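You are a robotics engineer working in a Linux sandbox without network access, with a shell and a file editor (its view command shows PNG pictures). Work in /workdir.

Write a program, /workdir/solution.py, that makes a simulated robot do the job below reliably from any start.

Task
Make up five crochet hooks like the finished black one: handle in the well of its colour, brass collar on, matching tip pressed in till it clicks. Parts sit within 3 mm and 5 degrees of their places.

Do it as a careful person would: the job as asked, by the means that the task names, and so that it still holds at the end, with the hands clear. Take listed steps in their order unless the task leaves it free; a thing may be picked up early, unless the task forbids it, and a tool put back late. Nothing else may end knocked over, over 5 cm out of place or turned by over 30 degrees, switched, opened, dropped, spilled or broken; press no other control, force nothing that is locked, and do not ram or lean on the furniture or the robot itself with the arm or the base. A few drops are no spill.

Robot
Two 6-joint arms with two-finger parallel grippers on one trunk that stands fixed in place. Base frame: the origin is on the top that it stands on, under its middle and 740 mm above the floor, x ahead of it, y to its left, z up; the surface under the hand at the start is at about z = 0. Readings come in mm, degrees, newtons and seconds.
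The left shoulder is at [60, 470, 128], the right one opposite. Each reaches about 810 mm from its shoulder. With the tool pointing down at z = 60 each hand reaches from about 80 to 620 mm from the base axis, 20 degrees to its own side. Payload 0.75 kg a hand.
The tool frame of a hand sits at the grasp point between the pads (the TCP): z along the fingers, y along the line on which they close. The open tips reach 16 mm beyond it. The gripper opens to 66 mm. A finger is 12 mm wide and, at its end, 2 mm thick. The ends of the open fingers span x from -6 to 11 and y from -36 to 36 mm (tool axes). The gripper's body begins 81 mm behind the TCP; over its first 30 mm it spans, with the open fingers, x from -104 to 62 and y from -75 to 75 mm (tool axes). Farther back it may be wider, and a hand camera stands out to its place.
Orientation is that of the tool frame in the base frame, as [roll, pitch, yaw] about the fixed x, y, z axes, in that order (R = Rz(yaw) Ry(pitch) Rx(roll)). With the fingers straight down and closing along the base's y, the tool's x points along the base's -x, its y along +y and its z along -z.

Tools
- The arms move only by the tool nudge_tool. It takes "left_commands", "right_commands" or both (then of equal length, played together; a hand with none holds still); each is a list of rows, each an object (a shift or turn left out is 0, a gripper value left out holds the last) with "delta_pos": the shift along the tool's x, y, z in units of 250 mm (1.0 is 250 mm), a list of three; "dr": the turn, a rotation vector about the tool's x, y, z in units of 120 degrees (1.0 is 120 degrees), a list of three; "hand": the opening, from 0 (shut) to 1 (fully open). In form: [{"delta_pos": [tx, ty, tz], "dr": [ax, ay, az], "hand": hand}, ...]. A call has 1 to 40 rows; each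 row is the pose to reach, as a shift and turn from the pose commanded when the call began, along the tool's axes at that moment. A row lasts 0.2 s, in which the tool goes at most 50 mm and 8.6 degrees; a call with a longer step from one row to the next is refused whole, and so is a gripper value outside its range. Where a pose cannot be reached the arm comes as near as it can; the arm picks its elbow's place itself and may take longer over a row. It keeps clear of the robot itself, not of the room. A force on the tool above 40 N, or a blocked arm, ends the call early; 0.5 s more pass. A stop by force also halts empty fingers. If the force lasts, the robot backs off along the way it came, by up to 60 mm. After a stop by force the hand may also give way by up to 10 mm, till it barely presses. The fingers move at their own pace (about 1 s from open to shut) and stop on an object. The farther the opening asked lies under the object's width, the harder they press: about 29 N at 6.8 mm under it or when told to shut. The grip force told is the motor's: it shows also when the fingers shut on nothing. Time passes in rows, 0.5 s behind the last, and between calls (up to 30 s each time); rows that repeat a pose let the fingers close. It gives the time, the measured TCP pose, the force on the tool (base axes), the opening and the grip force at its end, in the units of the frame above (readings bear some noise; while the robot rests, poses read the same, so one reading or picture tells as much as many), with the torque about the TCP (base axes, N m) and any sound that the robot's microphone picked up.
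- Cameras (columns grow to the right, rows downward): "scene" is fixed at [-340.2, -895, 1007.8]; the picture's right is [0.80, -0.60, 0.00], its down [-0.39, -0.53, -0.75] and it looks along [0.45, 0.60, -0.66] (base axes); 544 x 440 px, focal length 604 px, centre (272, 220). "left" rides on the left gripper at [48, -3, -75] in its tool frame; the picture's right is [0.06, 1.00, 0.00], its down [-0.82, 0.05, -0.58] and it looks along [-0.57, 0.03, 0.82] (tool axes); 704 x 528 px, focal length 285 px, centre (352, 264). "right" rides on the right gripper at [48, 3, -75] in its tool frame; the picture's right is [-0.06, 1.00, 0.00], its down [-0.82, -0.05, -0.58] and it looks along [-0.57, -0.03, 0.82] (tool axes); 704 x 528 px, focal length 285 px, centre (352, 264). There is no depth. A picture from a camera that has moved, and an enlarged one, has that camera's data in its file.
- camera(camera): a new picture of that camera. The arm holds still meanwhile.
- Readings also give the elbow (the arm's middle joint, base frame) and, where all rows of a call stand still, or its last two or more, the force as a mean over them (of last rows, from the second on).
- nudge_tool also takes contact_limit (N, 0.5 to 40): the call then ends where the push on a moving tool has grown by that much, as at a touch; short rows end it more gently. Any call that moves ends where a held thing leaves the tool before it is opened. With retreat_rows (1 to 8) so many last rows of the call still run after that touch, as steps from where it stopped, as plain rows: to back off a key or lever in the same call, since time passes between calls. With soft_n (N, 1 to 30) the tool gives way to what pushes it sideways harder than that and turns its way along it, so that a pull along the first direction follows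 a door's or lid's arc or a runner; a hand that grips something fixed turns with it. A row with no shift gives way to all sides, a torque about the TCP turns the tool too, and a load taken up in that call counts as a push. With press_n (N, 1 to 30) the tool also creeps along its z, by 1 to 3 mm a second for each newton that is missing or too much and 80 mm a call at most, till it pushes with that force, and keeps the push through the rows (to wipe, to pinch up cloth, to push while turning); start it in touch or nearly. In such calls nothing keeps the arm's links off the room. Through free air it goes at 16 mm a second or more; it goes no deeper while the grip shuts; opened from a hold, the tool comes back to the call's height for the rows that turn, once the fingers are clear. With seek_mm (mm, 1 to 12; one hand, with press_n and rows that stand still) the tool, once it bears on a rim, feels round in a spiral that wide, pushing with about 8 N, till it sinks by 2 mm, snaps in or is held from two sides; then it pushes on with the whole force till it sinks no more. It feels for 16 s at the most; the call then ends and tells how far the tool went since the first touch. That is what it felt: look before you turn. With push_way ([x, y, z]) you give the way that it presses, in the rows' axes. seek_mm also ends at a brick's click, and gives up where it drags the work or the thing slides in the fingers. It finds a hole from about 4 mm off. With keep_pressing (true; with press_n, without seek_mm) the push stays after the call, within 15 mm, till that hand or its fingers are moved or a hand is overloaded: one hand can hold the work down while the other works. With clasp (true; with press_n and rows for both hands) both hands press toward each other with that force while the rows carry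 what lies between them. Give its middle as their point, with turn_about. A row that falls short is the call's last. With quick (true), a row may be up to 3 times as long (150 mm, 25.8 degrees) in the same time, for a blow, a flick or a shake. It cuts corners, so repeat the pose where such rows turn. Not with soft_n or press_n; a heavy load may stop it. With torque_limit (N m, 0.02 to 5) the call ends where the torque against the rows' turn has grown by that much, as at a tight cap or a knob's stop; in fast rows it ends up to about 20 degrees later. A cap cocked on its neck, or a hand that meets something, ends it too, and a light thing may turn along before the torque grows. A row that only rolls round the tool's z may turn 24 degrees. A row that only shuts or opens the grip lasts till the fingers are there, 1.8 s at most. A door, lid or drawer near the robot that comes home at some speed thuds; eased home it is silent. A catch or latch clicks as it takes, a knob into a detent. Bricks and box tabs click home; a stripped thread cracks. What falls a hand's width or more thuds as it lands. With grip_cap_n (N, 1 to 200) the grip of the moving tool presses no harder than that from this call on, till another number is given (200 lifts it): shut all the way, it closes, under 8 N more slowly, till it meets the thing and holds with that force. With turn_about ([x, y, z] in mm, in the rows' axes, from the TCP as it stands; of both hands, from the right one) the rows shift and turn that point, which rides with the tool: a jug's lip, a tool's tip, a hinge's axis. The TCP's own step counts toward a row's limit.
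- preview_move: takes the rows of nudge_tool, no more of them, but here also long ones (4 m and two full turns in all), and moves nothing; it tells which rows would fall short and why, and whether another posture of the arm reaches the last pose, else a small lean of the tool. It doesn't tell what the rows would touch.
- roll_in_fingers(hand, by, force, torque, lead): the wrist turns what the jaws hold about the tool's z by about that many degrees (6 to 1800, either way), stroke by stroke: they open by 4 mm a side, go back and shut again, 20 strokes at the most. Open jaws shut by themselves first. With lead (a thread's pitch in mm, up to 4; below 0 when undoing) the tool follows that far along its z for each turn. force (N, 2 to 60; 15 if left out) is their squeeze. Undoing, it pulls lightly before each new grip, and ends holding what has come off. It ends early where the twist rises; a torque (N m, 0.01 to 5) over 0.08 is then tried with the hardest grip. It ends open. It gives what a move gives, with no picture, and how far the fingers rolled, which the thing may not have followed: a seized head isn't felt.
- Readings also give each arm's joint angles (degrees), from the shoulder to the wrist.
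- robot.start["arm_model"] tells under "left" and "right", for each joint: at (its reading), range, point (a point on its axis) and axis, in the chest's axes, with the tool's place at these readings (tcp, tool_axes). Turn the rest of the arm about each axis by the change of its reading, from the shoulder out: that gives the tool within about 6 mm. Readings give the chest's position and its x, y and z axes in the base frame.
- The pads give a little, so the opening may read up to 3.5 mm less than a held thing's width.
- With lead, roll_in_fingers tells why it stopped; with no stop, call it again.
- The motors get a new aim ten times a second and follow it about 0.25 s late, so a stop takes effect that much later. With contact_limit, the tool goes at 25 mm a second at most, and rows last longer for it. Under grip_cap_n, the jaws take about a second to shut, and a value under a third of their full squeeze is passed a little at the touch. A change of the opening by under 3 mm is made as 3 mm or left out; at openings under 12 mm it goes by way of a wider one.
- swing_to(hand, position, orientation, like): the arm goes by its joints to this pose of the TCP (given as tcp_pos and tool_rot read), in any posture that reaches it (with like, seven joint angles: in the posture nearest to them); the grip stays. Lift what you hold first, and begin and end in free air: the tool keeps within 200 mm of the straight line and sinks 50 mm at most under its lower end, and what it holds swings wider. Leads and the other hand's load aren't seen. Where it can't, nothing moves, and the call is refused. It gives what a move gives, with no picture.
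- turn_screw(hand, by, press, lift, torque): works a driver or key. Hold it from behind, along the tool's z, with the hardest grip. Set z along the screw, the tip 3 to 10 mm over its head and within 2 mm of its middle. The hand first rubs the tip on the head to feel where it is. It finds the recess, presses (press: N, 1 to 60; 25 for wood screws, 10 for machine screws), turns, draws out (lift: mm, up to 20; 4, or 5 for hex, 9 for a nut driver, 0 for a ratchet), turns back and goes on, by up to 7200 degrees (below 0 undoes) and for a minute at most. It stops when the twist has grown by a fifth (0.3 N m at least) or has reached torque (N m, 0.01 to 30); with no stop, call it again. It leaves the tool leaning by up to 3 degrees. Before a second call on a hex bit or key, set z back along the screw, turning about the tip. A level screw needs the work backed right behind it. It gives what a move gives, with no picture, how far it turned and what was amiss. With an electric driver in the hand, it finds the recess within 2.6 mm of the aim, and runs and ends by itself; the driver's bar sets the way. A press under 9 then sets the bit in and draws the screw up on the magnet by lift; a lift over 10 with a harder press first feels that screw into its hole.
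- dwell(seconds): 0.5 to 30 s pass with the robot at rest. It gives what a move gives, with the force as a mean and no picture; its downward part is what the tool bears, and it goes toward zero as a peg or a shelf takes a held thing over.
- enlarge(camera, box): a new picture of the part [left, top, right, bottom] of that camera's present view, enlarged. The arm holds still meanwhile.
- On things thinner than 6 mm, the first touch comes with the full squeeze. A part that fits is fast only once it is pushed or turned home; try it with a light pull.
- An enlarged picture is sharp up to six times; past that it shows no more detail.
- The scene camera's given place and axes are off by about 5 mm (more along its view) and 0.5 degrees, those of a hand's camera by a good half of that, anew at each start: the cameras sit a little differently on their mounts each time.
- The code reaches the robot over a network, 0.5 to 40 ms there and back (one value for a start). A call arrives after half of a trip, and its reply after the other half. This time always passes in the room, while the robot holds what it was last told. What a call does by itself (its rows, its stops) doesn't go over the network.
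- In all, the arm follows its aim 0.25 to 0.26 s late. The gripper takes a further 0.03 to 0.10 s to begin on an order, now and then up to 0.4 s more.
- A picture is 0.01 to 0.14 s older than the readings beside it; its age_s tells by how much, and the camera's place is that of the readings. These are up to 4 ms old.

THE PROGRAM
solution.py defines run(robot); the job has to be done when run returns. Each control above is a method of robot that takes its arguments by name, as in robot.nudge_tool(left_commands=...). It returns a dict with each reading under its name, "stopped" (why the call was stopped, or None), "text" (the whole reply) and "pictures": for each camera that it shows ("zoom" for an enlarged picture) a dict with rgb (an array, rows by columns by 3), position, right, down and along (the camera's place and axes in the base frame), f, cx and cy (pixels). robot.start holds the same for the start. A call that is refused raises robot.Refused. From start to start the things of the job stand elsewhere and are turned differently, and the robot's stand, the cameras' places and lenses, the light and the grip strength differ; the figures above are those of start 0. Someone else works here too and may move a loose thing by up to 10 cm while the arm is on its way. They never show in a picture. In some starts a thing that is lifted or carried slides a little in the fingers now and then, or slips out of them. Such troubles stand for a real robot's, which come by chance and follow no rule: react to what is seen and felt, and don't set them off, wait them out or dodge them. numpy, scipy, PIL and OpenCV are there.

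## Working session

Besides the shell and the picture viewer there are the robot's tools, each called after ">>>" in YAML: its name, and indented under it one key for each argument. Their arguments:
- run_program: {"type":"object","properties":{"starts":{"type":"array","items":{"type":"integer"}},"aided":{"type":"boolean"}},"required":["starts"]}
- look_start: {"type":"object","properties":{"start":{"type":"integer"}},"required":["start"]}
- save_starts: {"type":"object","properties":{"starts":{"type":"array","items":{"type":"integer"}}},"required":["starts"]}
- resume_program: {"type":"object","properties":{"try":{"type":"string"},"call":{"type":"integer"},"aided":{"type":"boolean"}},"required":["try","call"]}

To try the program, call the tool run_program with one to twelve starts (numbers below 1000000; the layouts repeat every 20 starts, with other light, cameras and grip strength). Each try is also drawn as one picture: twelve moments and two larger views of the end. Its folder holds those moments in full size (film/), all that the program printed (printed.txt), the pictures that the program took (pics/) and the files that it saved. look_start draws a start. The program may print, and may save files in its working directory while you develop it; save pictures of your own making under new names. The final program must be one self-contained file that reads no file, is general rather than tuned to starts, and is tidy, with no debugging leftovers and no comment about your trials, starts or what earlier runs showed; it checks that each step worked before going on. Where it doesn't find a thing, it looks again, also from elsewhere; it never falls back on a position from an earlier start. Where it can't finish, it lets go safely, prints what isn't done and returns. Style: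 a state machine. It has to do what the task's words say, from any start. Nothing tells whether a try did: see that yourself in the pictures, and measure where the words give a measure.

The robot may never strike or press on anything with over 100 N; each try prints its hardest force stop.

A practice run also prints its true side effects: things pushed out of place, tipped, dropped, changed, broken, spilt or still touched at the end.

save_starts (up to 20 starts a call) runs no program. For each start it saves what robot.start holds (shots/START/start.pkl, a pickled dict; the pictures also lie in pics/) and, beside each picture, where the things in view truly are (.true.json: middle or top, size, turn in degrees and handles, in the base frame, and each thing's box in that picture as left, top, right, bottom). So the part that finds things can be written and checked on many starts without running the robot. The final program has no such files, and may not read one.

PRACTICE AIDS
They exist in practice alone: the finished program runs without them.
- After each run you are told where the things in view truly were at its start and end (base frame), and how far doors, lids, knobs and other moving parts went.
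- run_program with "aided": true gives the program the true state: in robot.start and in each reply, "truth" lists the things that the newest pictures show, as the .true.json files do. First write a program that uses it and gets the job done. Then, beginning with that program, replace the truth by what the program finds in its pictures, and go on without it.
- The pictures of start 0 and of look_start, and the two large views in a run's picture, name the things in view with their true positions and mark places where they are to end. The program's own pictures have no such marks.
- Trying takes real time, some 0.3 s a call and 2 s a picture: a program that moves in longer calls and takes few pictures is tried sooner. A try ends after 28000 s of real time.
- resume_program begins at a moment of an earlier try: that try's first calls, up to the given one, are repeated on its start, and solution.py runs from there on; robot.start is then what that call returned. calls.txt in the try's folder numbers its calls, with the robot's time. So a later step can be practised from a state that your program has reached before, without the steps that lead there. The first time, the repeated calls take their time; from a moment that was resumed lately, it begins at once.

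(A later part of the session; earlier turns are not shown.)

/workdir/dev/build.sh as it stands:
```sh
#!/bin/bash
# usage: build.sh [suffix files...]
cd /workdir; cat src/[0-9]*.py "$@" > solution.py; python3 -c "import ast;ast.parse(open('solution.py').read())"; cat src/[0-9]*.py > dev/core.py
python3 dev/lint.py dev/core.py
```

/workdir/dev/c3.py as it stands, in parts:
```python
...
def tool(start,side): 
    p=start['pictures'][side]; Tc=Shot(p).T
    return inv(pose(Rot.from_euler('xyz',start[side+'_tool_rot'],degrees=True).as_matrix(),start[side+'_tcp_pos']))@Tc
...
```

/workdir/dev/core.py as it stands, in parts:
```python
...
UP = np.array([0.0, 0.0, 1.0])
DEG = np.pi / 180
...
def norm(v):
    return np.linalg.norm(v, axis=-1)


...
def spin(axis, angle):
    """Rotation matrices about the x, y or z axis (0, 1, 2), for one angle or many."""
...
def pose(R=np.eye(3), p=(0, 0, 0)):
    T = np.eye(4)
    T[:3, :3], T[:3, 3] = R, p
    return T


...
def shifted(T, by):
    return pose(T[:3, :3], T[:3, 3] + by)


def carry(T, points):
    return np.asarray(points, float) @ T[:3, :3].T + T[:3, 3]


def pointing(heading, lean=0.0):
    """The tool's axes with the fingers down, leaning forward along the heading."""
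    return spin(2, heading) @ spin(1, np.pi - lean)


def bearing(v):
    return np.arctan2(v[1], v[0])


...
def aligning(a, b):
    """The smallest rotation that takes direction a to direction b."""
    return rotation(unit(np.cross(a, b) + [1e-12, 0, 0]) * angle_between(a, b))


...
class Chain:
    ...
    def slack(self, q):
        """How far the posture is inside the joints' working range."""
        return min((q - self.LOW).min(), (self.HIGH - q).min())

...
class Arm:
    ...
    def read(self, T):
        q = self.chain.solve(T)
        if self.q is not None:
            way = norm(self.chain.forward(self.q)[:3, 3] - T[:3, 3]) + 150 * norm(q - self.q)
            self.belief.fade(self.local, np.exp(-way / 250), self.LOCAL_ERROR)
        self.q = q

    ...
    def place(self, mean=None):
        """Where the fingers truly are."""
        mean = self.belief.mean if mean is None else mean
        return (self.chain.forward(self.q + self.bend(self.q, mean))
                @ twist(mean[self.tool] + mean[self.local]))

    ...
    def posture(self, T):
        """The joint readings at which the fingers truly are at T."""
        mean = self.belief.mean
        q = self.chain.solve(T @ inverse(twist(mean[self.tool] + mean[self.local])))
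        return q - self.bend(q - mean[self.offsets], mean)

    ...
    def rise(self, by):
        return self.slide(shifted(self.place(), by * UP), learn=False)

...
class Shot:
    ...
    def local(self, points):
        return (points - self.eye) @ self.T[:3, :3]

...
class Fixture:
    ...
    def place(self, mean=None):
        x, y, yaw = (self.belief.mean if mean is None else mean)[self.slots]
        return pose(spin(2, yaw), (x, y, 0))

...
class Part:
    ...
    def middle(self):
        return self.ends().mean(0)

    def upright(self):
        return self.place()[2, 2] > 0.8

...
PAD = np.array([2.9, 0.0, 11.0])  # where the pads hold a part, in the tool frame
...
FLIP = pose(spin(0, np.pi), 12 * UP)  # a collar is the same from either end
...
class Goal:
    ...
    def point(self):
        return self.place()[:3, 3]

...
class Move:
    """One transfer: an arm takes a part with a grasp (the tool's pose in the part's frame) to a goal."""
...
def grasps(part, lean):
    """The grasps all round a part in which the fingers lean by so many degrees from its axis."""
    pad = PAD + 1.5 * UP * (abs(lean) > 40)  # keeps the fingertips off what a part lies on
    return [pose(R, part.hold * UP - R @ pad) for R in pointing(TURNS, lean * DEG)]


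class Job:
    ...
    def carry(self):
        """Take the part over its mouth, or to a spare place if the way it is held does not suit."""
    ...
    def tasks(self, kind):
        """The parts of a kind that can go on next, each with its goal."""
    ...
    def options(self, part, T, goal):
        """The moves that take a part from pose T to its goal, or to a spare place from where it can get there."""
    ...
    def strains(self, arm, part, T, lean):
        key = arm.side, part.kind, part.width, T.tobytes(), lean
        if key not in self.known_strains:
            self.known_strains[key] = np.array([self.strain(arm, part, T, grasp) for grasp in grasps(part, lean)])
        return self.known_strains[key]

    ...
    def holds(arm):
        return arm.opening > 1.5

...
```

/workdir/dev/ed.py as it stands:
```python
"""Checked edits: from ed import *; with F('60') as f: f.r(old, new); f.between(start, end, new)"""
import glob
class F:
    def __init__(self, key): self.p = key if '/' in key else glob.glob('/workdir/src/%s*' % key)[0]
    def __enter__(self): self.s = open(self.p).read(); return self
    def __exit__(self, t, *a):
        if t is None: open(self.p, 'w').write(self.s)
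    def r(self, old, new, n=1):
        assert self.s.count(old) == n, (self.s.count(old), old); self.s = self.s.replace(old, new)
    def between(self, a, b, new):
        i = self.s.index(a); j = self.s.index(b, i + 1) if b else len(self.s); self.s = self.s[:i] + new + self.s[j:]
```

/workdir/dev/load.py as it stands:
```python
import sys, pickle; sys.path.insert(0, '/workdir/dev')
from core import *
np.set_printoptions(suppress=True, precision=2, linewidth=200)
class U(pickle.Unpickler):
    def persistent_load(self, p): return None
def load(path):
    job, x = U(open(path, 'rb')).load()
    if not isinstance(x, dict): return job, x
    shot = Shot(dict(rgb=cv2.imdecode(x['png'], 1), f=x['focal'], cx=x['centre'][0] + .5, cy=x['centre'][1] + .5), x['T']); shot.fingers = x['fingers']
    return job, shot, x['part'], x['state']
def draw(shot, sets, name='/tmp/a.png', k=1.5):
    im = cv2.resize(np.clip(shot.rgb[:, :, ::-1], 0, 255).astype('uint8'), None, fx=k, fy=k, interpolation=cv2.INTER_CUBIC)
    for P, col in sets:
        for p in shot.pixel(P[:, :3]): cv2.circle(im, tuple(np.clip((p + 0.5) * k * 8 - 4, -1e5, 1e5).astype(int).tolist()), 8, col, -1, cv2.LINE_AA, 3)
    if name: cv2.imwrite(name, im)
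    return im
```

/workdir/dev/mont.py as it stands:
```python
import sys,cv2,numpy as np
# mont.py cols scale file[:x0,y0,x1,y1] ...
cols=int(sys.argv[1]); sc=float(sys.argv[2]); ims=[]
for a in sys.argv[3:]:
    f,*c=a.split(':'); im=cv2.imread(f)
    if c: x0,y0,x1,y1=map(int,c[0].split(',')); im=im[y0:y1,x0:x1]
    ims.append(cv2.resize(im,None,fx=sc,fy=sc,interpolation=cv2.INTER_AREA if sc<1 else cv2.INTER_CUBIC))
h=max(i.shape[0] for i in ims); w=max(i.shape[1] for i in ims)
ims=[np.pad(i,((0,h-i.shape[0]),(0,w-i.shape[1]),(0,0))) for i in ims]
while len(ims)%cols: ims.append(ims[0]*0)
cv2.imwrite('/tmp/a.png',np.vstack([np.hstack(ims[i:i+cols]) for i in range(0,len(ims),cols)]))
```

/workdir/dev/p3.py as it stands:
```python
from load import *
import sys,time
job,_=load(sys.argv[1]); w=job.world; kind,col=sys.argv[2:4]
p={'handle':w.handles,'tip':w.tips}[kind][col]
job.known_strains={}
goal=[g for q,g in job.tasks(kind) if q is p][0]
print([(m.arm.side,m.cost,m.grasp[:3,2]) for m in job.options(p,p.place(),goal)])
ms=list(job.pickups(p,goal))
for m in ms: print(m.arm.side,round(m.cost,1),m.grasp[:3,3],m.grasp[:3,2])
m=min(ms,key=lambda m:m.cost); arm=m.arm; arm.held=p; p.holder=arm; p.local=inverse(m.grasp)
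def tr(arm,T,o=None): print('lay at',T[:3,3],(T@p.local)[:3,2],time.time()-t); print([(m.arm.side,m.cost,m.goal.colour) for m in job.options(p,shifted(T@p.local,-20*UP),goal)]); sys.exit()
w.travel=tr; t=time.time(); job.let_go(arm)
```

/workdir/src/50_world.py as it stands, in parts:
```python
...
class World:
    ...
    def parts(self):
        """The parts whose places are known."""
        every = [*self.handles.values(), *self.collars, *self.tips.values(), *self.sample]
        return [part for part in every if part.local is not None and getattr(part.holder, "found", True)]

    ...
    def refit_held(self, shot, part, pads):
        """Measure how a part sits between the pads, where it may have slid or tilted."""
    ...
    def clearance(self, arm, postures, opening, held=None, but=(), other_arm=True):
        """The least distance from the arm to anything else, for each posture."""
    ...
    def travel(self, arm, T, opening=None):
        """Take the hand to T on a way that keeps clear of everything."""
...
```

```bash
cd /workdir/dev; sed -n '2009,2075p' ../runs/029_start2003/log.txt | grep -v "   fix" | cut -c1-190 | awk '!/fit v/ || n++%12==0' | head -40
```

```text
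   plan right green tip green 16.74 [ 1. -0. -0.]
   STATE approach ('right', 'green tip') call 793
   travel right 639.97 [69.69 19.65]
    mv r t 1329.0 n 18 at [ 283.49 -269.25   70.17] lag [ 0.03 -0.08  0.08  0.06  0.21 -0.04] F [0.6 0.8 5.3] w 19.1 0.1   
   fit v0796.jpg green tip share 0.98 62 bias -0.2 [-0.28  0.8  -0.17] [ 0.06 -0.06 -0.14]
    mv r t 1331.1 n 7 at [ 283.89 -267.88   43.05] lag [-0.21  0.    0.16  0.34 -0.21 -0.74] F [0.8 0.3 5.6] w 19.1 0.1   
    mv r t 1332.8 n 5 at [ 282.44 -268.08   26.53] lag [-0.05 -0.02  0.1   0.4   0.18 -0.51] F [0.8 0.9 4.8] w 19.1 0.1   
    mv r t 1334.5 n 5 at [ 284.06 -268.84   18.48] lag [-0.02  0.23  0.15 -0.09  0.08  0.18] F [-2.3 -1.5  2.9] w 19.1 0.0   
    mv r t 1335.8 n 4 at [ 283.43 -268.24   18.56] lag [-0.06  0.21  0.15 -0.11  0.11  0.08] F [-3.7 -2.1  1.6] w 19.1 0.1   
   STATE take ('right', 'green tip') call 804
    mv r t 1337.5 n 4 at [ 283.52 -268.03   18.35] lag [-0.04  0.22  0.2  -0.11 -0.04  0.09] F [1.8 3.1 4.1] w 6.6 28.9   
    mv r t 1339.9 n 9 at [ 282.56 -268.07   49.34] lag [-0.01  1.58  0.66  0.07 -0.02 -0.12] F [ 0.9  0.  -8.1] w 6.6 28.5   
   fit v0808.jpg green tip share 0.1 29 bias 0.45 [ 4.71 -0.33  2.94] [ 0.    3.69 -0.01]
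   fit v0808.jpg green tip share 0.16 25 bias 0.09 [ 4.54 -0.25  3.04] [0.2  3.28 0.45]
   fit v0808.jpg green tip share 0.04 27 bias -1.61 [-0.19  0.82  0.63] [ 0.13  0.33 -0.39]
   fit v0808.jpg green tip share 0.04 25 bias 0.39 [ 0.09 -0.29 -0.16] [-0.03 -0.04  0.06]
   notch green tip 174.0 2.81 2.09 178.74
   held green tip [-18.45  -0.34  24.94] [-0.85 -0.01  0.53]
   STATE carry ('right', 'green tip') call 808
   STATE lay_down ('right', 'green tip') call 808
```

```bash
cd /workdir/dev; ls ../runs/029_start2003/pics | sed -n '1,3p'; ls ../runs/029_start2003/pics/*png | grep -E "/0?(796|799|802|808)_" ; python3 mont.py 2 0.7 ../runs/029_start2003/v0796.jpg ../runs/029_start2003/v0808.jpg ../runs/029_start2003/$(ls ../runs/029_start2003 | grep film.png) >/dev/null;  python3 mont.py 2 0.75 ../runs/029_start2003/v0796.jpg ../runs/029_start2003/v0808.jpg ../start0/pics/000_scene.png
```

```text
000_left.json
000_left.png
000_right.json
../runs/029_start2003/pics/796_right.png
../runs/029_start2003/pics/799_right.png
../runs/029_start2003/pics/802_right.png
```

View /tmp/a.png

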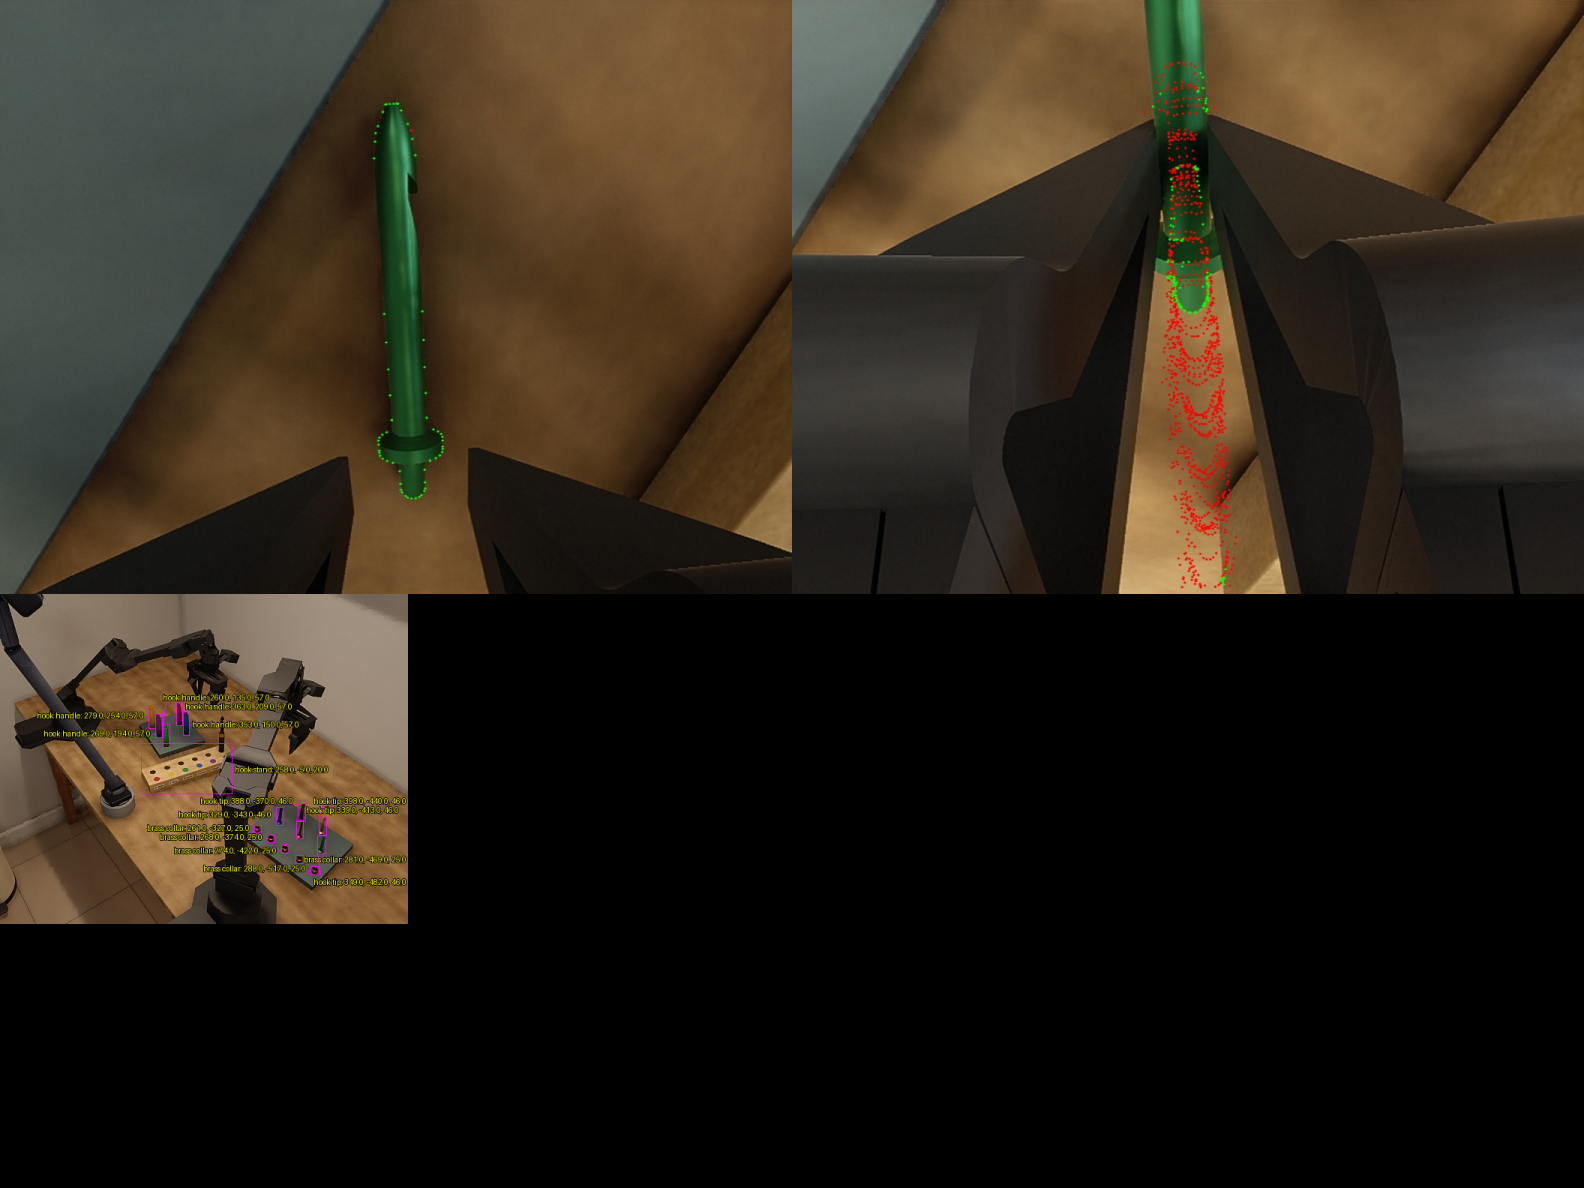

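```bash
cd /workdir/dev; python3 - <<'E'
from ed import *
with F('60') as f:
    f.r('local = local @ FLIP if local[2, 2] > 0 else local','local = local @ FLIP if part.kind == "collar" and local[2, 2] > 0 else local')
    f.between('        others = [other.place()[:3, 3] for other','    def tasks','''        balls = np.vstack([other.balls(other.place()) for other in self.world.parts() if other.holder not in self.world.arms])
        return [spare for spare in self.spares[part.kind] if norm(balls[:, :2] - spare.point()[:2]).min() > 22]

''')
    f.r('move = min(moves, key=lambda m: m.cost)','move = min(moves, key=lambda m: (m.part.upright(), m.cost))')
    f.r('''        suits = not move.goal.colour or move.tries < 8 and (part.facing_known or part.setbacks > 4)
''','''        notch_seen = part.facing_known and norm(carry(part.local, part.hold * UP) - PAD) < 10
        suits = not move.goal.colour or move.tries < 8 and (part.kind != "tip" or notch_seen or part.setbacks > 5)
''')
    f.r('''itertools.product(self.world.arms, (90, -90), enumerate(places)):
            costs = self.strains(arm, part, part.place() @ pose(p=place * UP), lean)
            if costs.min() < np.inf:
                yield Move(arm, part, pose(p=place * UP) @ grasps(part, lean)[costs.argmin()], goal, costs.min() + rank)
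''','''itertools.product(self.world.arms, ACROSS, enumerate(places)):
            costs = self.strains(arm, part, part.place() @ pose(p=place * UP), lean)
            cost = costs.min() + rank + abs(abs(lean) - 90) / 4
            if cost < np.inf:
                yield Move(arm, part, pose(p=place * UP) @ grasps(part, lean)[costs.argmin()], goal, cost)
''')
    f.r('''TURNS = np.arange(0, 360, 15) * DEG
''','''TURNS = np.arange(0, 360, 15) * DEG
ACROSS = (90, -90, 72, -72, 108, -108, 55, -55, 125, -125)  # leans, in degrees, that pick up a lying part
''')
    f.r('if tool[2, 2] > -0.4 or abs(tool[2, 1]) > 0.15:','if tool[2, 2] > -0.4 or abs(tool[2, 1]) > 0.3:')
    f.r('''(turn / 110) ** 2 + (lean / 22) ** 2 + 2 * along_stand)''','''(turn / 110) ** 2 + (min(lean, 55) / 22) ** 2
                + 2 * along_stand + 15 * abs(tool[2, 1]))''')
    f.between('    def let_go(self','        for _ in range(10):\n            height','''    def set_downs(self, arm):
        """Tool poses just over clear spots of the table, with their costs, for what the hand holds.

        A part is to lie or stand there so that it can be taken to its goal; at worst it is left as it is held.
        """
        world, part = self.world, arm.held
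        goal = next((goal for other, goal in self.tasks(part.kind) if other is part), None)
        for reach, angle, turn in itertools.product((260, 330, 400), range(-60, 61, 15), range(0, 360, 90)):
            spot = arm.chain.shoulder * [1, 1, 0] + reach * spin(2, angle * DEG)[:, 0]
            down = pointing((angle + turn) * DEG)
            axis = down @ part.local[:3, 2]
            for wanted, stays in ((axis * [1, 1, 0], True), (UP, part.kind != "tip"), (axis, False)):
                R = aligning(axis, wanted) @ down
                balls = part.balls(pose(R) @ part.local)
                T = pose(R, spot + (20 - (balls[:, 2] - balls[:, 3]).min()) * UP)
                q = arm.posture(T)
                if R[2, 2] < -0.5 and arm.chain.slack(q) > 0:
                    room = world.clearance(arm, q[None], 40, part.balls(part.local))[0]
                    there = shifted(T @ part.local, -20 * UP)
                    onward = self.options(part, there, goal) if goal and stays and room > 12 else []
                    ease = min([move.cost for move in onward] + [70 - 10 * stays])
                    yield ease + 5 * max(18 - room, 0) + 0.02 * norm(spot[:2] - [300, -150]), T

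    def let_go(self, arm):
        """Lower what a hand holds onto a clear spot of the table until it rests, then open and rise."""
        part = arm.held
        self.world.travel(arm, min(self.set_downs(arm), key=lambda s: s[0])[1])
''')
with F('50') as f:
    f.r('[(0, 0, z, 60) for z in range(0, 600, 60)]','[(0, 0, z, 52) for z in range(0, 600, 40)]')
E
./build.sh dev/dbg.py dev/drop.py;  python3 p3.py ../runs/028_start2001/j0210.pkl handle green | tail -2 | cut -c1-200; python3 p3.py ../runs/028_start2002/j1598.pkl tip blue| tail -2| cut -c1-200; ls ../runs/029_start2003/j*.pkl | tail -9 | head -3;  ls ../runs/029_start2001/j*.pkl | tail -1
cat > n1.py <<'E'
from load import *
import sys,re,glob,os
out=[]
for d in sorted(glob.glob('/workdir/runs/02[6789]_start*')):
    tr=dict(pickle.load(open(d+'/truth.pkl','rb')))
    log=open(d+'/log.txt').read()
    for m in re.finditer(r'fit v(\d+).jpg \w+ tip[^\n]*\n\s+notch',log):
        c=int(m[1]); job,shot,_,st=load(d+'/s%04d.pkl'%c); p=job.move.part; arm=job.move.arm
        if not p.upright(): continue
        job.world.refit_held(shot,p,arm.place()@pose(p=PAD))
        t=[x for x in tr[c] if x['name']=='hook tip' and norm(np.array(x['centre'])-p.middle())<10]
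        if not t or t[0]['tilt']>6: continue
        shot.rgb=shot.rgb.astype('uint8')
        out.append((d[-4:],c,p.colour,p.place(),shot,(t[0]['yaw']-bearing(p.place()[:3,0])/DEG+180)%360-180,carry(p.local,p.hold*UP),p.local[0,2]))
pickle.dump(out,open('/tmp/notch.pkl','wb')); print(len(out))
E
python3 n1.py
```

```text
lay at [285.27 339.8   41.5 ] [ 0.87 -0.5   0.  ] 5.199068546295166
[('left', np.float64(9.914534088545864), 'green'), ('left', np.float64(22.690470046726254), None), ('left', np.float64(24.142977565063664), None), ('left', np.float64(24.284846784359473), None), ('lef
lay at [ 190.1  -244.73   40.  ] [ 0.87 -0.5   0.  ] 2.1208407878875732
[('right', np.float64(17.873328264509613), None), ('right', np.float64(17.7173787115836), None)]
../runs/029_start2003/j0972.pkl
../runs/029_start2003/j0976.pkl
../runs/029_start2003/j0980.pkl
../runs/029_start2001/j0702.pkl
266
```

```bash
cd /workdir; ls; ls dev src; wc -l src/*; cat dev/build.sh; cat src/10_geometry.py src/20_arm.py
```

```text
dev
pics
runs
shots
solution.py
src
start0
dev:
a1.py
a2.py
base.py
build.sh
c1.py
c10.py
c2.py
c3.py
c4.py
c5.py
c6.py
c7.py
c8.py
c9.py
core.py
dbg.py
drop.py
e1.py
e2.py
e3.py
e4.py
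e5.py
e6.py
e7.py
e8.py
e9.py
ed.py
ent.py
f1.py
f2.py
f3.py
f4.py
f5.py
f6.py
g1.py
g2.py
h1.py
h10.py
h11.py
h2.py
h3.py
h4.py
h5.py
h6.py
h7.py
h8.py
h9.py
ins.py
k1.py
k10.py
k11.py
k12.py
k13.py
k14.py
k15.py
k2.py
k3.py
k4.py
k5.py
k6.py
k7.py
k8.py
k9.py
kin.py
lay.pkl
lint.py
load.py
mont.py
n1.py
old_sysid.py
only.py
p1.py
p2.py
p3.py
plot.py
res.pkl
skip.py
src_023
src_028
sum.py
t1.py
t2.py
v1.py
vis0.py
y1.py

src:
10_geometry.py
20_arm.py
30_vision.py
40_things.py
50_world.py
60_job.py
   95 src/10_geometry.py
  326 src/20_arm.py
  189 src/30_vision.py
  169 src/40_things.py
  365 src/50_world.py
  548 src/60_job.py
 1692 total
#!/bin/bash
# usage: build.sh [suffix files...]
cd /workdir; cat src/[0-9]*.py "$@" > solution.py; python3 -c "import ast;ast.parse(open('solution.py').read())"; cat src/[0-9]*.py > dev/core.py
python3 dev/lint.py dev/core.py
"""Make up five crochet hooks: handle into its well, collar on, tip pressed home.

The hand cameras measure everything against edge models of the stand, the two boards and the
parts. The same pictures keep a calibration of each arm up to date. Lengths are in mm, angles in
radians unless a name or a comment says degrees.
"""
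import itertools

import cv2
import numpy as np
from scipy.spatial import ConvexHull

UP = np.array([0.0, 0.0, 1.0])
DEG = np.pi / 180


class Trouble(Exception):
    """A step did not work out; the state machine decides how to go on."""


# ---------------------------------------------------------------- geometry

def norm(v):
    return np.linalg.norm(v, axis=-1)


def unit(v):
    v = np.asarray(v, float)
    return v / np.maximum(norm(v), 1e-9)[..., None]


def rotation(vector):
    return cv2.Rodrigues(np.array(vector, float))[0]


def rotation_vector(R):
    return cv2.Rodrigues(np.ascontiguousarray(R, float))[0].ravel()


def spin(axis, angle):
    """Rotation matrices about the x, y or z axis (0, 1, 2), for one angle or many."""
    R = np.zeros(np.shape(angle) + (3, 3))
    i, j = (axis + 1) % 3, (axis + 2) % 3
    R[..., axis, axis] = 1
    R[..., i, i] = R[..., j, j] = np.cos(angle)
    R[..., j, i] = np.sin(angle)
    R[..., i, j] = -np.sin(angle)
    return R


def pose(R=np.eye(3), p=(0, 0, 0)):
    T = np.eye(4)
    T[:3, :3], T[:3, 3] = R, p
    return T


def inverse(T):
    return pose(T[:3, :3].T, -T[:3, :3].T @ T[:3, 3])


def twist(x):
    return pose(rotation(x[3:]), x[:3])


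def shifted(T, by):
    return pose(T[:3, :3], T[:3, 3] + by)


def carry(T, points):
    return np.asarray(points, float) @ T[:3, :3].T + T[:3, 3]


def pointing(heading, lean=0.0):
    """The tool's axes with the fingers down, leaning forward along the heading."""
    return spin(2, heading) @ spin(1, np.pi - lean)


def bearing(v):
    return np.arctan2(v[1], v[0])


def angle_between(a, b):
    return np.arccos(np.clip(unit(a) @ unit(b), -1, 1))


def aligning(a, b):
    """The smallest rotation that takes direction a to direction b."""
    return rotation(unit(np.cross(a, b) + [1e-12, 0, 0]) * angle_between(a, b))


def grid(half_x, half_y, step):
    """Level shifts that cover a rectangle."""
    xs, ys = (np.arange(-int(h / step), int(h / step) + 1) * step for h in (half_x, half_y))
    return np.stack(np.meshgrid(xs, ys, [0.0]), -1).reshape(-1, 3)


# ---------------------------------------------------------------- the arms

class Chain:
    """Kinematics of one arm: waist, shoulder, elbow, forearm roll, wrist pitch, tool roll."""

    LOW = np.array([-165, -70, 20, -150, 12, -168]) * DEG
    HIGH = np.array([165, 76, 155, 150, 120, 168]) * DEG
    STOPS = np.array([[-173, -88, 9, -170, 4, -173], [173, 80, 164, 170, 125, 173]]) * DEG

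    def __init__(self, start, side):
        model = start["arm_model"][side]
        points = np.array([model["point"][i] for i in (1, 3, 5)] + [model["tcp"]])
        self.shoulder = points[0] + start["chest position"]
        self.upper, self.fore, self.hand = norm(np.diff(points, axis=0))

    def links(self, q):
        """Forearm axes, tool axes, elbow, wrist and TCP, for one posture or many."""
        waist = spin(2, q[..., 0])
        forearm = waist @ spin(1, q[..., 1] + q[..., 2]) @ spin(2, q[..., 3])
        tool = forearm @ spin(1, q[..., 4]) @ spin(2, q[..., 5])
        elbow = self.shoulder + self.upper * (waist @ spin(1, q[..., 1]))[..., 2]
        wrist = elbow + self.fore * forearm[..., 2]
        return forearm, tool, elbow, wrist, wrist + self.hand * tool[..., 2]

    def forward(self, q):
        _, tool, _, _, tcp = self.links(q)
        return pose(tool, tcp)

    def solve(self, T):
        d = T[:3, 3] - self.hand * T[:3, 2] - self.shoulder
        cosine = (d @ d - self.upper ** 2 - self.fore ** 2) / (2 * self.upper * self.fore)
        elbow = np.arccos(np.clip(cosine, -1, 1))
        shoulder = np.arctan2(norm(d[:2]), d[2]) - np.arctan2(
            self.fore * np.sin(elbow), self.upper + self.fore * np.cos(elbow))
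        R = (spin(2, bearing(d)) @ spin(1, shoulder + elbow)).T @ T[:3, :3]
        return np.array([bearing(d), shoulder, elbow, np.arctan2(R[1, 2], R[0, 2]),
                         np.arccos(np.clip(R[2, 2], -1, 1)), np.arctan2(R[2, 1], -R[2, 0])])

    def slack(self, q):
        """How far the posture is inside the joints' working range."""
        return min((q - self.LOW).min(), (self.HIGH - q).min())

    def jacobian(self, q):
        """The TCP's twist per joint, and each joint's share of the arm's weight."""
        forearm, tool, elbow, wrist, tcp = self.links(q)
        level = spin(2, q[0])[:, 1]
        axes = np.array([UP, level, level, forearm[:, 2], forearm[:, 1], tool[:, 2]])
        pivots = np.array([self.shoulder, self.shoulder, elbow, wrist, wrist, wrist])
        masses = ((0.8, (self.shoulder + elbow) / 2, 2), (0.7, (elbow + wrist) / 2, 3),
                  (0.8, (wrist + tcp) / 2 - 10 * tool[:, 0], 5))
        load = sum(mass * (np.cross(UP, centre - pivots) * axes).sum(1) * (np.arange(6) < joints)
                   for mass, centre, joints in masses) / 100
        return np.vstack([np.cross(axes, tcp - pivots).T, axes.T]), load


class Friction:
    """Learns how far each joint comes to rest from its command, by the way it last moved."""

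    def __init__(self):
        self.value = np.c_[np.array([0, -0.33, 0.26, 0, 0.13, 0]) * DEG, np.ones(6)]
        self.cover = np.tile(np.diag([(0.2 * DEG) ** 2, 0.15 ** 2]), (6, 1, 1))

    @staticmethod
    def terms(load, way):
        half = np.array([0.11, 0.14 * abs(load[1]), 0.31, 0.08, 0.16, 0.12]) * DEG
        return np.stack([np.ones(6), half * (np.array([0, 1.7, 0, 0, 0, 0]) - way)], 1)

    def lag(self, load, way):
        return (self.terms(load, way) * self.value).sum(1)

    def learn(self, load, way, lag, pushed):
        for j, h in enumerate(self.terms(load, way)):
            if pushed[j]:
                self.cover[j] += np.diag([(0.08 * DEG) ** 2, 0.02 ** 2])
                gain = self.cover[j] @ h / (h @ self.cover[j] @ h + (0.13 * DEG) ** 2)
                self.value[j] += gain * (lag[j] - h @ self.value[j])
                self.value[j, 1] = np.clip(self.value[j, 1], 0.5, 1.8)
                self.cover[j] -= np.outer(gain, h @ self.cover[j])


class Belief:
    """Mean and covariance of the arms' calibration and of the fixtures' places."""

    def __init__(self):
        self.mean, self.cover = np.zeros(0), np.zeros((0, 0))

    def add(self, spread):
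        slots = len(self.mean) + np.arange(len(spread))
        self.mean = np.r_[self.mean, np.zeros(len(spread))]
        self.cover = np.pad(self.cover, (0, len(spread)))
        self.loosen(slots, spread)
        return slots

    def loosen(self, slots, spread):
        self.cover[slots, slots] += np.square(spread)

    def fade(self, slots, keep, spread):
        self.mean[slots] *= keep
        self.cover[slots] *= keep
        self.cover[:, slots] *= keep
        self.loosen(slots, np.sqrt(1 - keep ** 2) * spread)


class Arm:
    """One arm: its readings, where its fingers truly are, and moves that allow for friction."""

    FULL_OPENING = 66.0
    LOCAL_ERROR = np.array([0.9, 0.9, 0.9, 0.005, 0.005, 0.005])
    STIFFNESS = np.array([100, 280, 227, 78, 40, 10]) * 1000.0  # of the joints, N mm per radian
    SCATTER = np.array([0.1, 0.1, 0.15, 0.14, 0.16, 0.2]) * DEG  # of a joint that sticks and slips
    TOLERANCE = np.array([0.5, 0.5, 1.3, 0.8 * DEG, 0.8 * DEG, 2.5 * DEG])

    def __init__(self, robot, side, belief):
        self.robot, self.side, self.belief = robot, side, belief
        self.chain, self.friction = Chain(robot.start, side), Friction()
        self.offsets = belief.add([0.03] * 6)
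        self.sags = belief.add([1e-5, 0.002, 0.004, 0.007, 0.004, 1e-5])
        self.tool = belief.add([1.0, 1.0, 1.0, 0.006, 0.006, 0.006])
        self.local = belief.add(self.LOCAL_ERROR)
        self.q = self.held = None
        self.heard = []
        self.take(robot.start)
        self.aim = self.chain.forward(self.q)
        self.way, self.tension, self.synced = np.zeros(6), np.zeros(6), False
        self.read_mount = inverse(self.aim) @ camera_pose(robot.start["pictures"][side])
        self.mount = self.read_mount

    def take(self, reply):
        roll, pitch, yaw = np.array(reply[self.side + "_tool_rot"]) * DEG
        self.reply = reply
        self.opening = float(reply[self.side + "_grip_width"])
        self.read(pose(spin(2, yaw) @ spin(1, pitch) @ spin(0, roll), reply[self.side + "_tcp_pos"]))

    def read(self, T):
        q = self.chain.solve(T)
        if self.q is not None:
            way = norm(self.chain.forward(self.q)[:3, 3] - T[:3, 3]) + 150 * norm(q - self.q)
            self.belief.fade(self.local, np.exp(-way / 250), self.LOCAL_ERROR)
        self.q = q

    def bend(self, q, mean):
        return mean[self.offsets] + mean[self.sags] * self.chain.jacobian(q)[1]

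    def place(self, mean=None):
        """Where the fingers truly are."""
        mean = self.belief.mean if mean is None else mean
        return (self.chain.forward(self.q + self.bend(self.q, mean))
                @ twist(mean[self.tool] + mean[self.local]))

    def sensitivity(self, mean):
        """The fingers' twist, in base axes, per value of the belief."""
        jacobian, load = self.chain.jacobian(self.q + self.bend(self.q, mean))
        H = np.zeros((6, len(mean)))
        H[:, self.offsets], H[:, self.sags] = jacobian, jacobian * load
        H[:, self.tool] = H[:, self.local] = np.kron(np.eye(2), self.place(mean)[:3, :3])
        return H

    def posture(self, T):
        """The joint readings at which the fingers truly are at T."""
        mean = self.belief.mean
        q = self.chain.solve(T @ inverse(twist(mean[self.tool] + mean[self.local])))
        return q - self.bend(q - mean[self.offsets], mean)

    def reach(self, T):
        """The posture for T. Where the joints' stops forbid it, the hand leans outward."""
        across = unit(np.cross(T[:3, 3] - self.chain.shoulder, UP))
        for lean in np.arange(0, 45, 1.5) * DEG:
            q = self.posture(pose(rotation(across * lean) @ T[:3, :3], T[:3, 3]))
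            allowed = np.clip(q, *self.chain.STOPS)
            if np.abs(allowed - q)[:5].max() < 0.2 * DEG:
                return allowed
        raise Trouble("out of reach")

    def send(self, aims, opening=None, **options):
        """Play tool poses as rows. Returns False if the call ended early."""
        for first in range(0, len(aims), 20):
            rows = []
            for T in aims[first:first + 20]:
                step = inverse(self.aim) @ T
                rows.append({"delta_pos": (step[:3, 3] / 250).tolist(),
                             "dr": (rotation_vector(step[:3, :3]) / (120 * DEG)).tolist()})
                if opening is not None:
                    rows[-1]["hand"] = opening / self.FULL_OPENING
            self.take(self.robot.nudge_tool(**{self.side + "_commands": rows}, **options))
            self.aim = T
            self.heard += [line for line in self.reply["text"].splitlines() if line.startswith("heard")]
            if self.reply["stopped"] or "out of reach" in self.reply["text"]:
                self.lose_aim()
                return False
        return True

    def lose_aim(self):
        """After a stop the robot commands the measured pose; the next sync makes that exact."""
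        self.aim, self.tension, self.synced = self.chain.forward(self.q), np.zeros(6), False

    def sync(self):
        """In free air, command the present aim in absolute terms, so that it is known exactly."""
        if not self.synced:
            R = self.aim[:3, :3]
            angles = np.array([np.arctan2(R[2, 1], R[2, 2]), -np.arcsin(R[2, 0]), np.arctan2(R[1, 0], R[0, 0])])
            try:
                self.take(self.robot.swing_to(hand=self.side, position=self.aim[:3, 3].tolist(),
                                              orientation=(angles / DEG).tolist(),
                                              like=list(self.reply[self.side + "_joint angles"])))
                self.synced = not self.reply["stopped"]
            except self.robot.Refused:
                pass

    def follow(self, postures, pace=32.0, opening=None, learn=True, tension=0.0):
        """Go through postures (as read), at most `pace` mm a row, taking up the joints' play.

        `tension` is how far the last command lies beyond the last posture, to press on something.
        """
        aims, q, command = [], self.q, self.chain.solve(self.aim)
        for goal in postures:
            pushed = np.abs(goal - q) > 0.03 * DEG
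            self.way = np.where(pushed, np.sign(goal - q), self.way)
            for point, speed, extra in ((q, 40.0, self.tension), (goal, pace, tension)):
                load = self.chain.jacobian(point)[1]
                wanted = np.where(pushed, point - self.friction.lag(load, self.way), command - self.tension) + extra
                aims += self.between(command, wanted, speed, point is goal)
                command, self.tension = wanted, extra + np.zeros(6)
            q = goal
        aims += [self.chain.forward(command)] * (2 + (not aims))
        done = self.send(aims, opening)
        if done and learn:
            self.friction.learn(load, self.way, self.q - command, pushed)
        return done

    def between(self, a, b, pace, eased):
        """Rows from one commanded posture to the next; long stretches start and end gently."""
        _, tool, _, _, tcp = self.chain.links(np.linspace(a, b, 9))
        turns = [norm(rotation_vector(R.T @ S)) for R, S in zip(tool, tool[1:])]
        rows = 8 * max(norm(np.diff(tcp, axis=0)).max() / pace, max(turns) / (7 * DEG))
        if rows < 0.005:
            return []
        speeds = np.ones(int(np.ceil(rows)))
        if eased and rows > 1.5:
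            speeds = np.r_[0.3, 0.6, speeds[1:], 0.6, 0.3]
        return [self.chain.forward(a + (b - a) * s) for s in np.cumsum(speeds) / speeds.sum()]

    def slide(self, T, pace=10.0, **options):
        """Move the fingers to T along a straight line."""
        here = self.place()
        turn = rotation_vector(T[:3, :3] @ here[:3, :3].T)
        shift = T[:3, 3] - here[:3, 3]
        count = int(norm(shift) / 15) + 1
        return self.follow([self.reach(pose(rotation(turn * s) @ here[:3, :3], here[:3, 3] + shift * s))
                            for s in np.arange(1, count + 1) / count], pace, **options)

    def rise(self, by):
        return self.slide(shifted(self.place(), by * UP), learn=False)

    def levers(self, point):
        """The twist per joint of a point that is given in the tool frame."""
        jacobian = self.chain.jacobian(self.q + self.bend(self.q, self.belief.mean))[0]
        jacobian[:3] += np.cross(jacobian[3:].T, self.place()[:3, :3] @ point).T
        return jacobian

    def firmness(self):
        """Newtons per mm with which the hand presses down on what stops it."""
        return self.STIFFNESS[1] / self.levers(np.zeros(3))[2, 1] ** 2

    def inch(self, T, point, push=None, joints=(1, 1, 1, 1, 1, 1)):
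        """One fine move that brings a point of the tool toward its place in T.

        Every joint that moves adds its scatter, the more if it turns back, so few are used.
        With `push` it is a step down onto something, pressing by so many N more than the step does.
        """
        here, levers, sinking = self.place(), self.levers(point), push is not None
        error = np.r_[carry(T, point) - carry(here, point), rotation_vector(T[:3, :3] @ here[:3, :3].T)]
        sizes = norm((levers / self.TOLERANCE[:, None]).T)
        tolerance = self.TOLERANCE * [1, 1, 0.3 if sinking else 1, 1, 1, 1]
        A, b = levers / tolerance[:, None], error / tolerance

        def option(used):
            B = A * used
            change = np.linalg.solve(B.T @ B + np.diag((0.05 * sizes) ** 2), B.T @ b)
            scatter = self.SCATTER * np.where(change * self.way > 0, 1, [1.2, 3, 1.5, 1.2, 1.2, 1])
            risk = sizes * np.hypot(scatter * used, 0.05 * change)
            return norm(A @ change - b) ** 2 + risk @ risk, change

        options = [option(np.array(used)) for used in itertools.product(*(range(1 + j) for j in joints))][1:]
        tension = 0.0
        if sinking:
            options = [(cost, change) for cost, change in options if change[1] > 0.04 * DEG] or options
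            tension = -np.maximum(push - np.array([4, 0, 4, 4, 4, 4]), 0) * levers[2] / self.STIFFNESS
        change = min(options, key=lambda o: o[0])[1]
        return self.follow([np.clip(self.q + change, *self.chain.STOPS)], 6.0, learn=not sinking, tension=tension)

    def settle(self, T, point, within, rounds=4):
        """Come down to T, and correct until a point of the tool is within so many mm sideways."""
        for _ in range(rounds):
            error = carry(self.place(), point) - carry(T, point)
            if norm(error[:2]) < within and -4 < error[2] < within + 0.8:
                return
            far = norm(error) > 14 or norm(rotation_vector(T[:3, :3].T @ self.place()[:3, :3])) > 8 * DEG
            if not (self.slide(shifted(T, UP)) if far else self.inch(T, point)):
                raise Trouble("the arm was stopped")

    def relax(self):
        """Take all force out of the joints, so that the hand stays put when it lets go."""
        self.way, self.tension = np.zeros(6), np.zeros(6)
        command = self.q - self.friction.lag(self.chain.jacobian(self.q)[1], self.way)
        self.send(self.between(self.chain.solve(self.aim), command, 20.0, False) + [self.chain.forward(command)])

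    def grip(self, opening):
        self.send([self.aim] * 4, opening)

    def balls(self, q, opening, held=None):
        """Spheres (centres per posture, radii) around the hand, what it holds, and the arm."""
        hand = [(0, y, -95, 22) for y in (-58, -35, -12, 12, 35, 58)]
        hand += [(44, 0, -90, 21), (-48, 0, -115, 25), (-90, 0, -118, 29), (0, 0, -135, 40),
                 (0, 0, -180, 40)]
        for x, out, z, radius in ((3, 1.5, 11, 5), (2, 3.5, 1, 8), (1, 7, -14, 12), (-9, 13, -36, 13),
                                  (6, 13, -36, 13), (-14, 15, -57, 15), (14, 15, -57, 15)):
            hand += [(x, side * (opening / 2 + out), z, radius) for side in (-1, 1)]
        hand = np.array(hand + ([] if held is None else list(held)), float)
        _, tool, elbow, wrist, tcp = self.chain.links(q + self.bend(q[0], self.belief.mean))
        along = np.linspace(0, 1, 6)[:, None]
        centres = [tcp[:, None] + hand[:, :3] @ tool.transpose(0, 2, 1),
                   elbow[:, None] + along * (wrist - elbow)[:, None],
                   self.chain.shoulder + along * (elbow - self.chain.shoulder)[:, None]]
        return np.concatenate(centres, 1), np.r_[hand[:, 3], [42] * 6, [55] * 6]
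```

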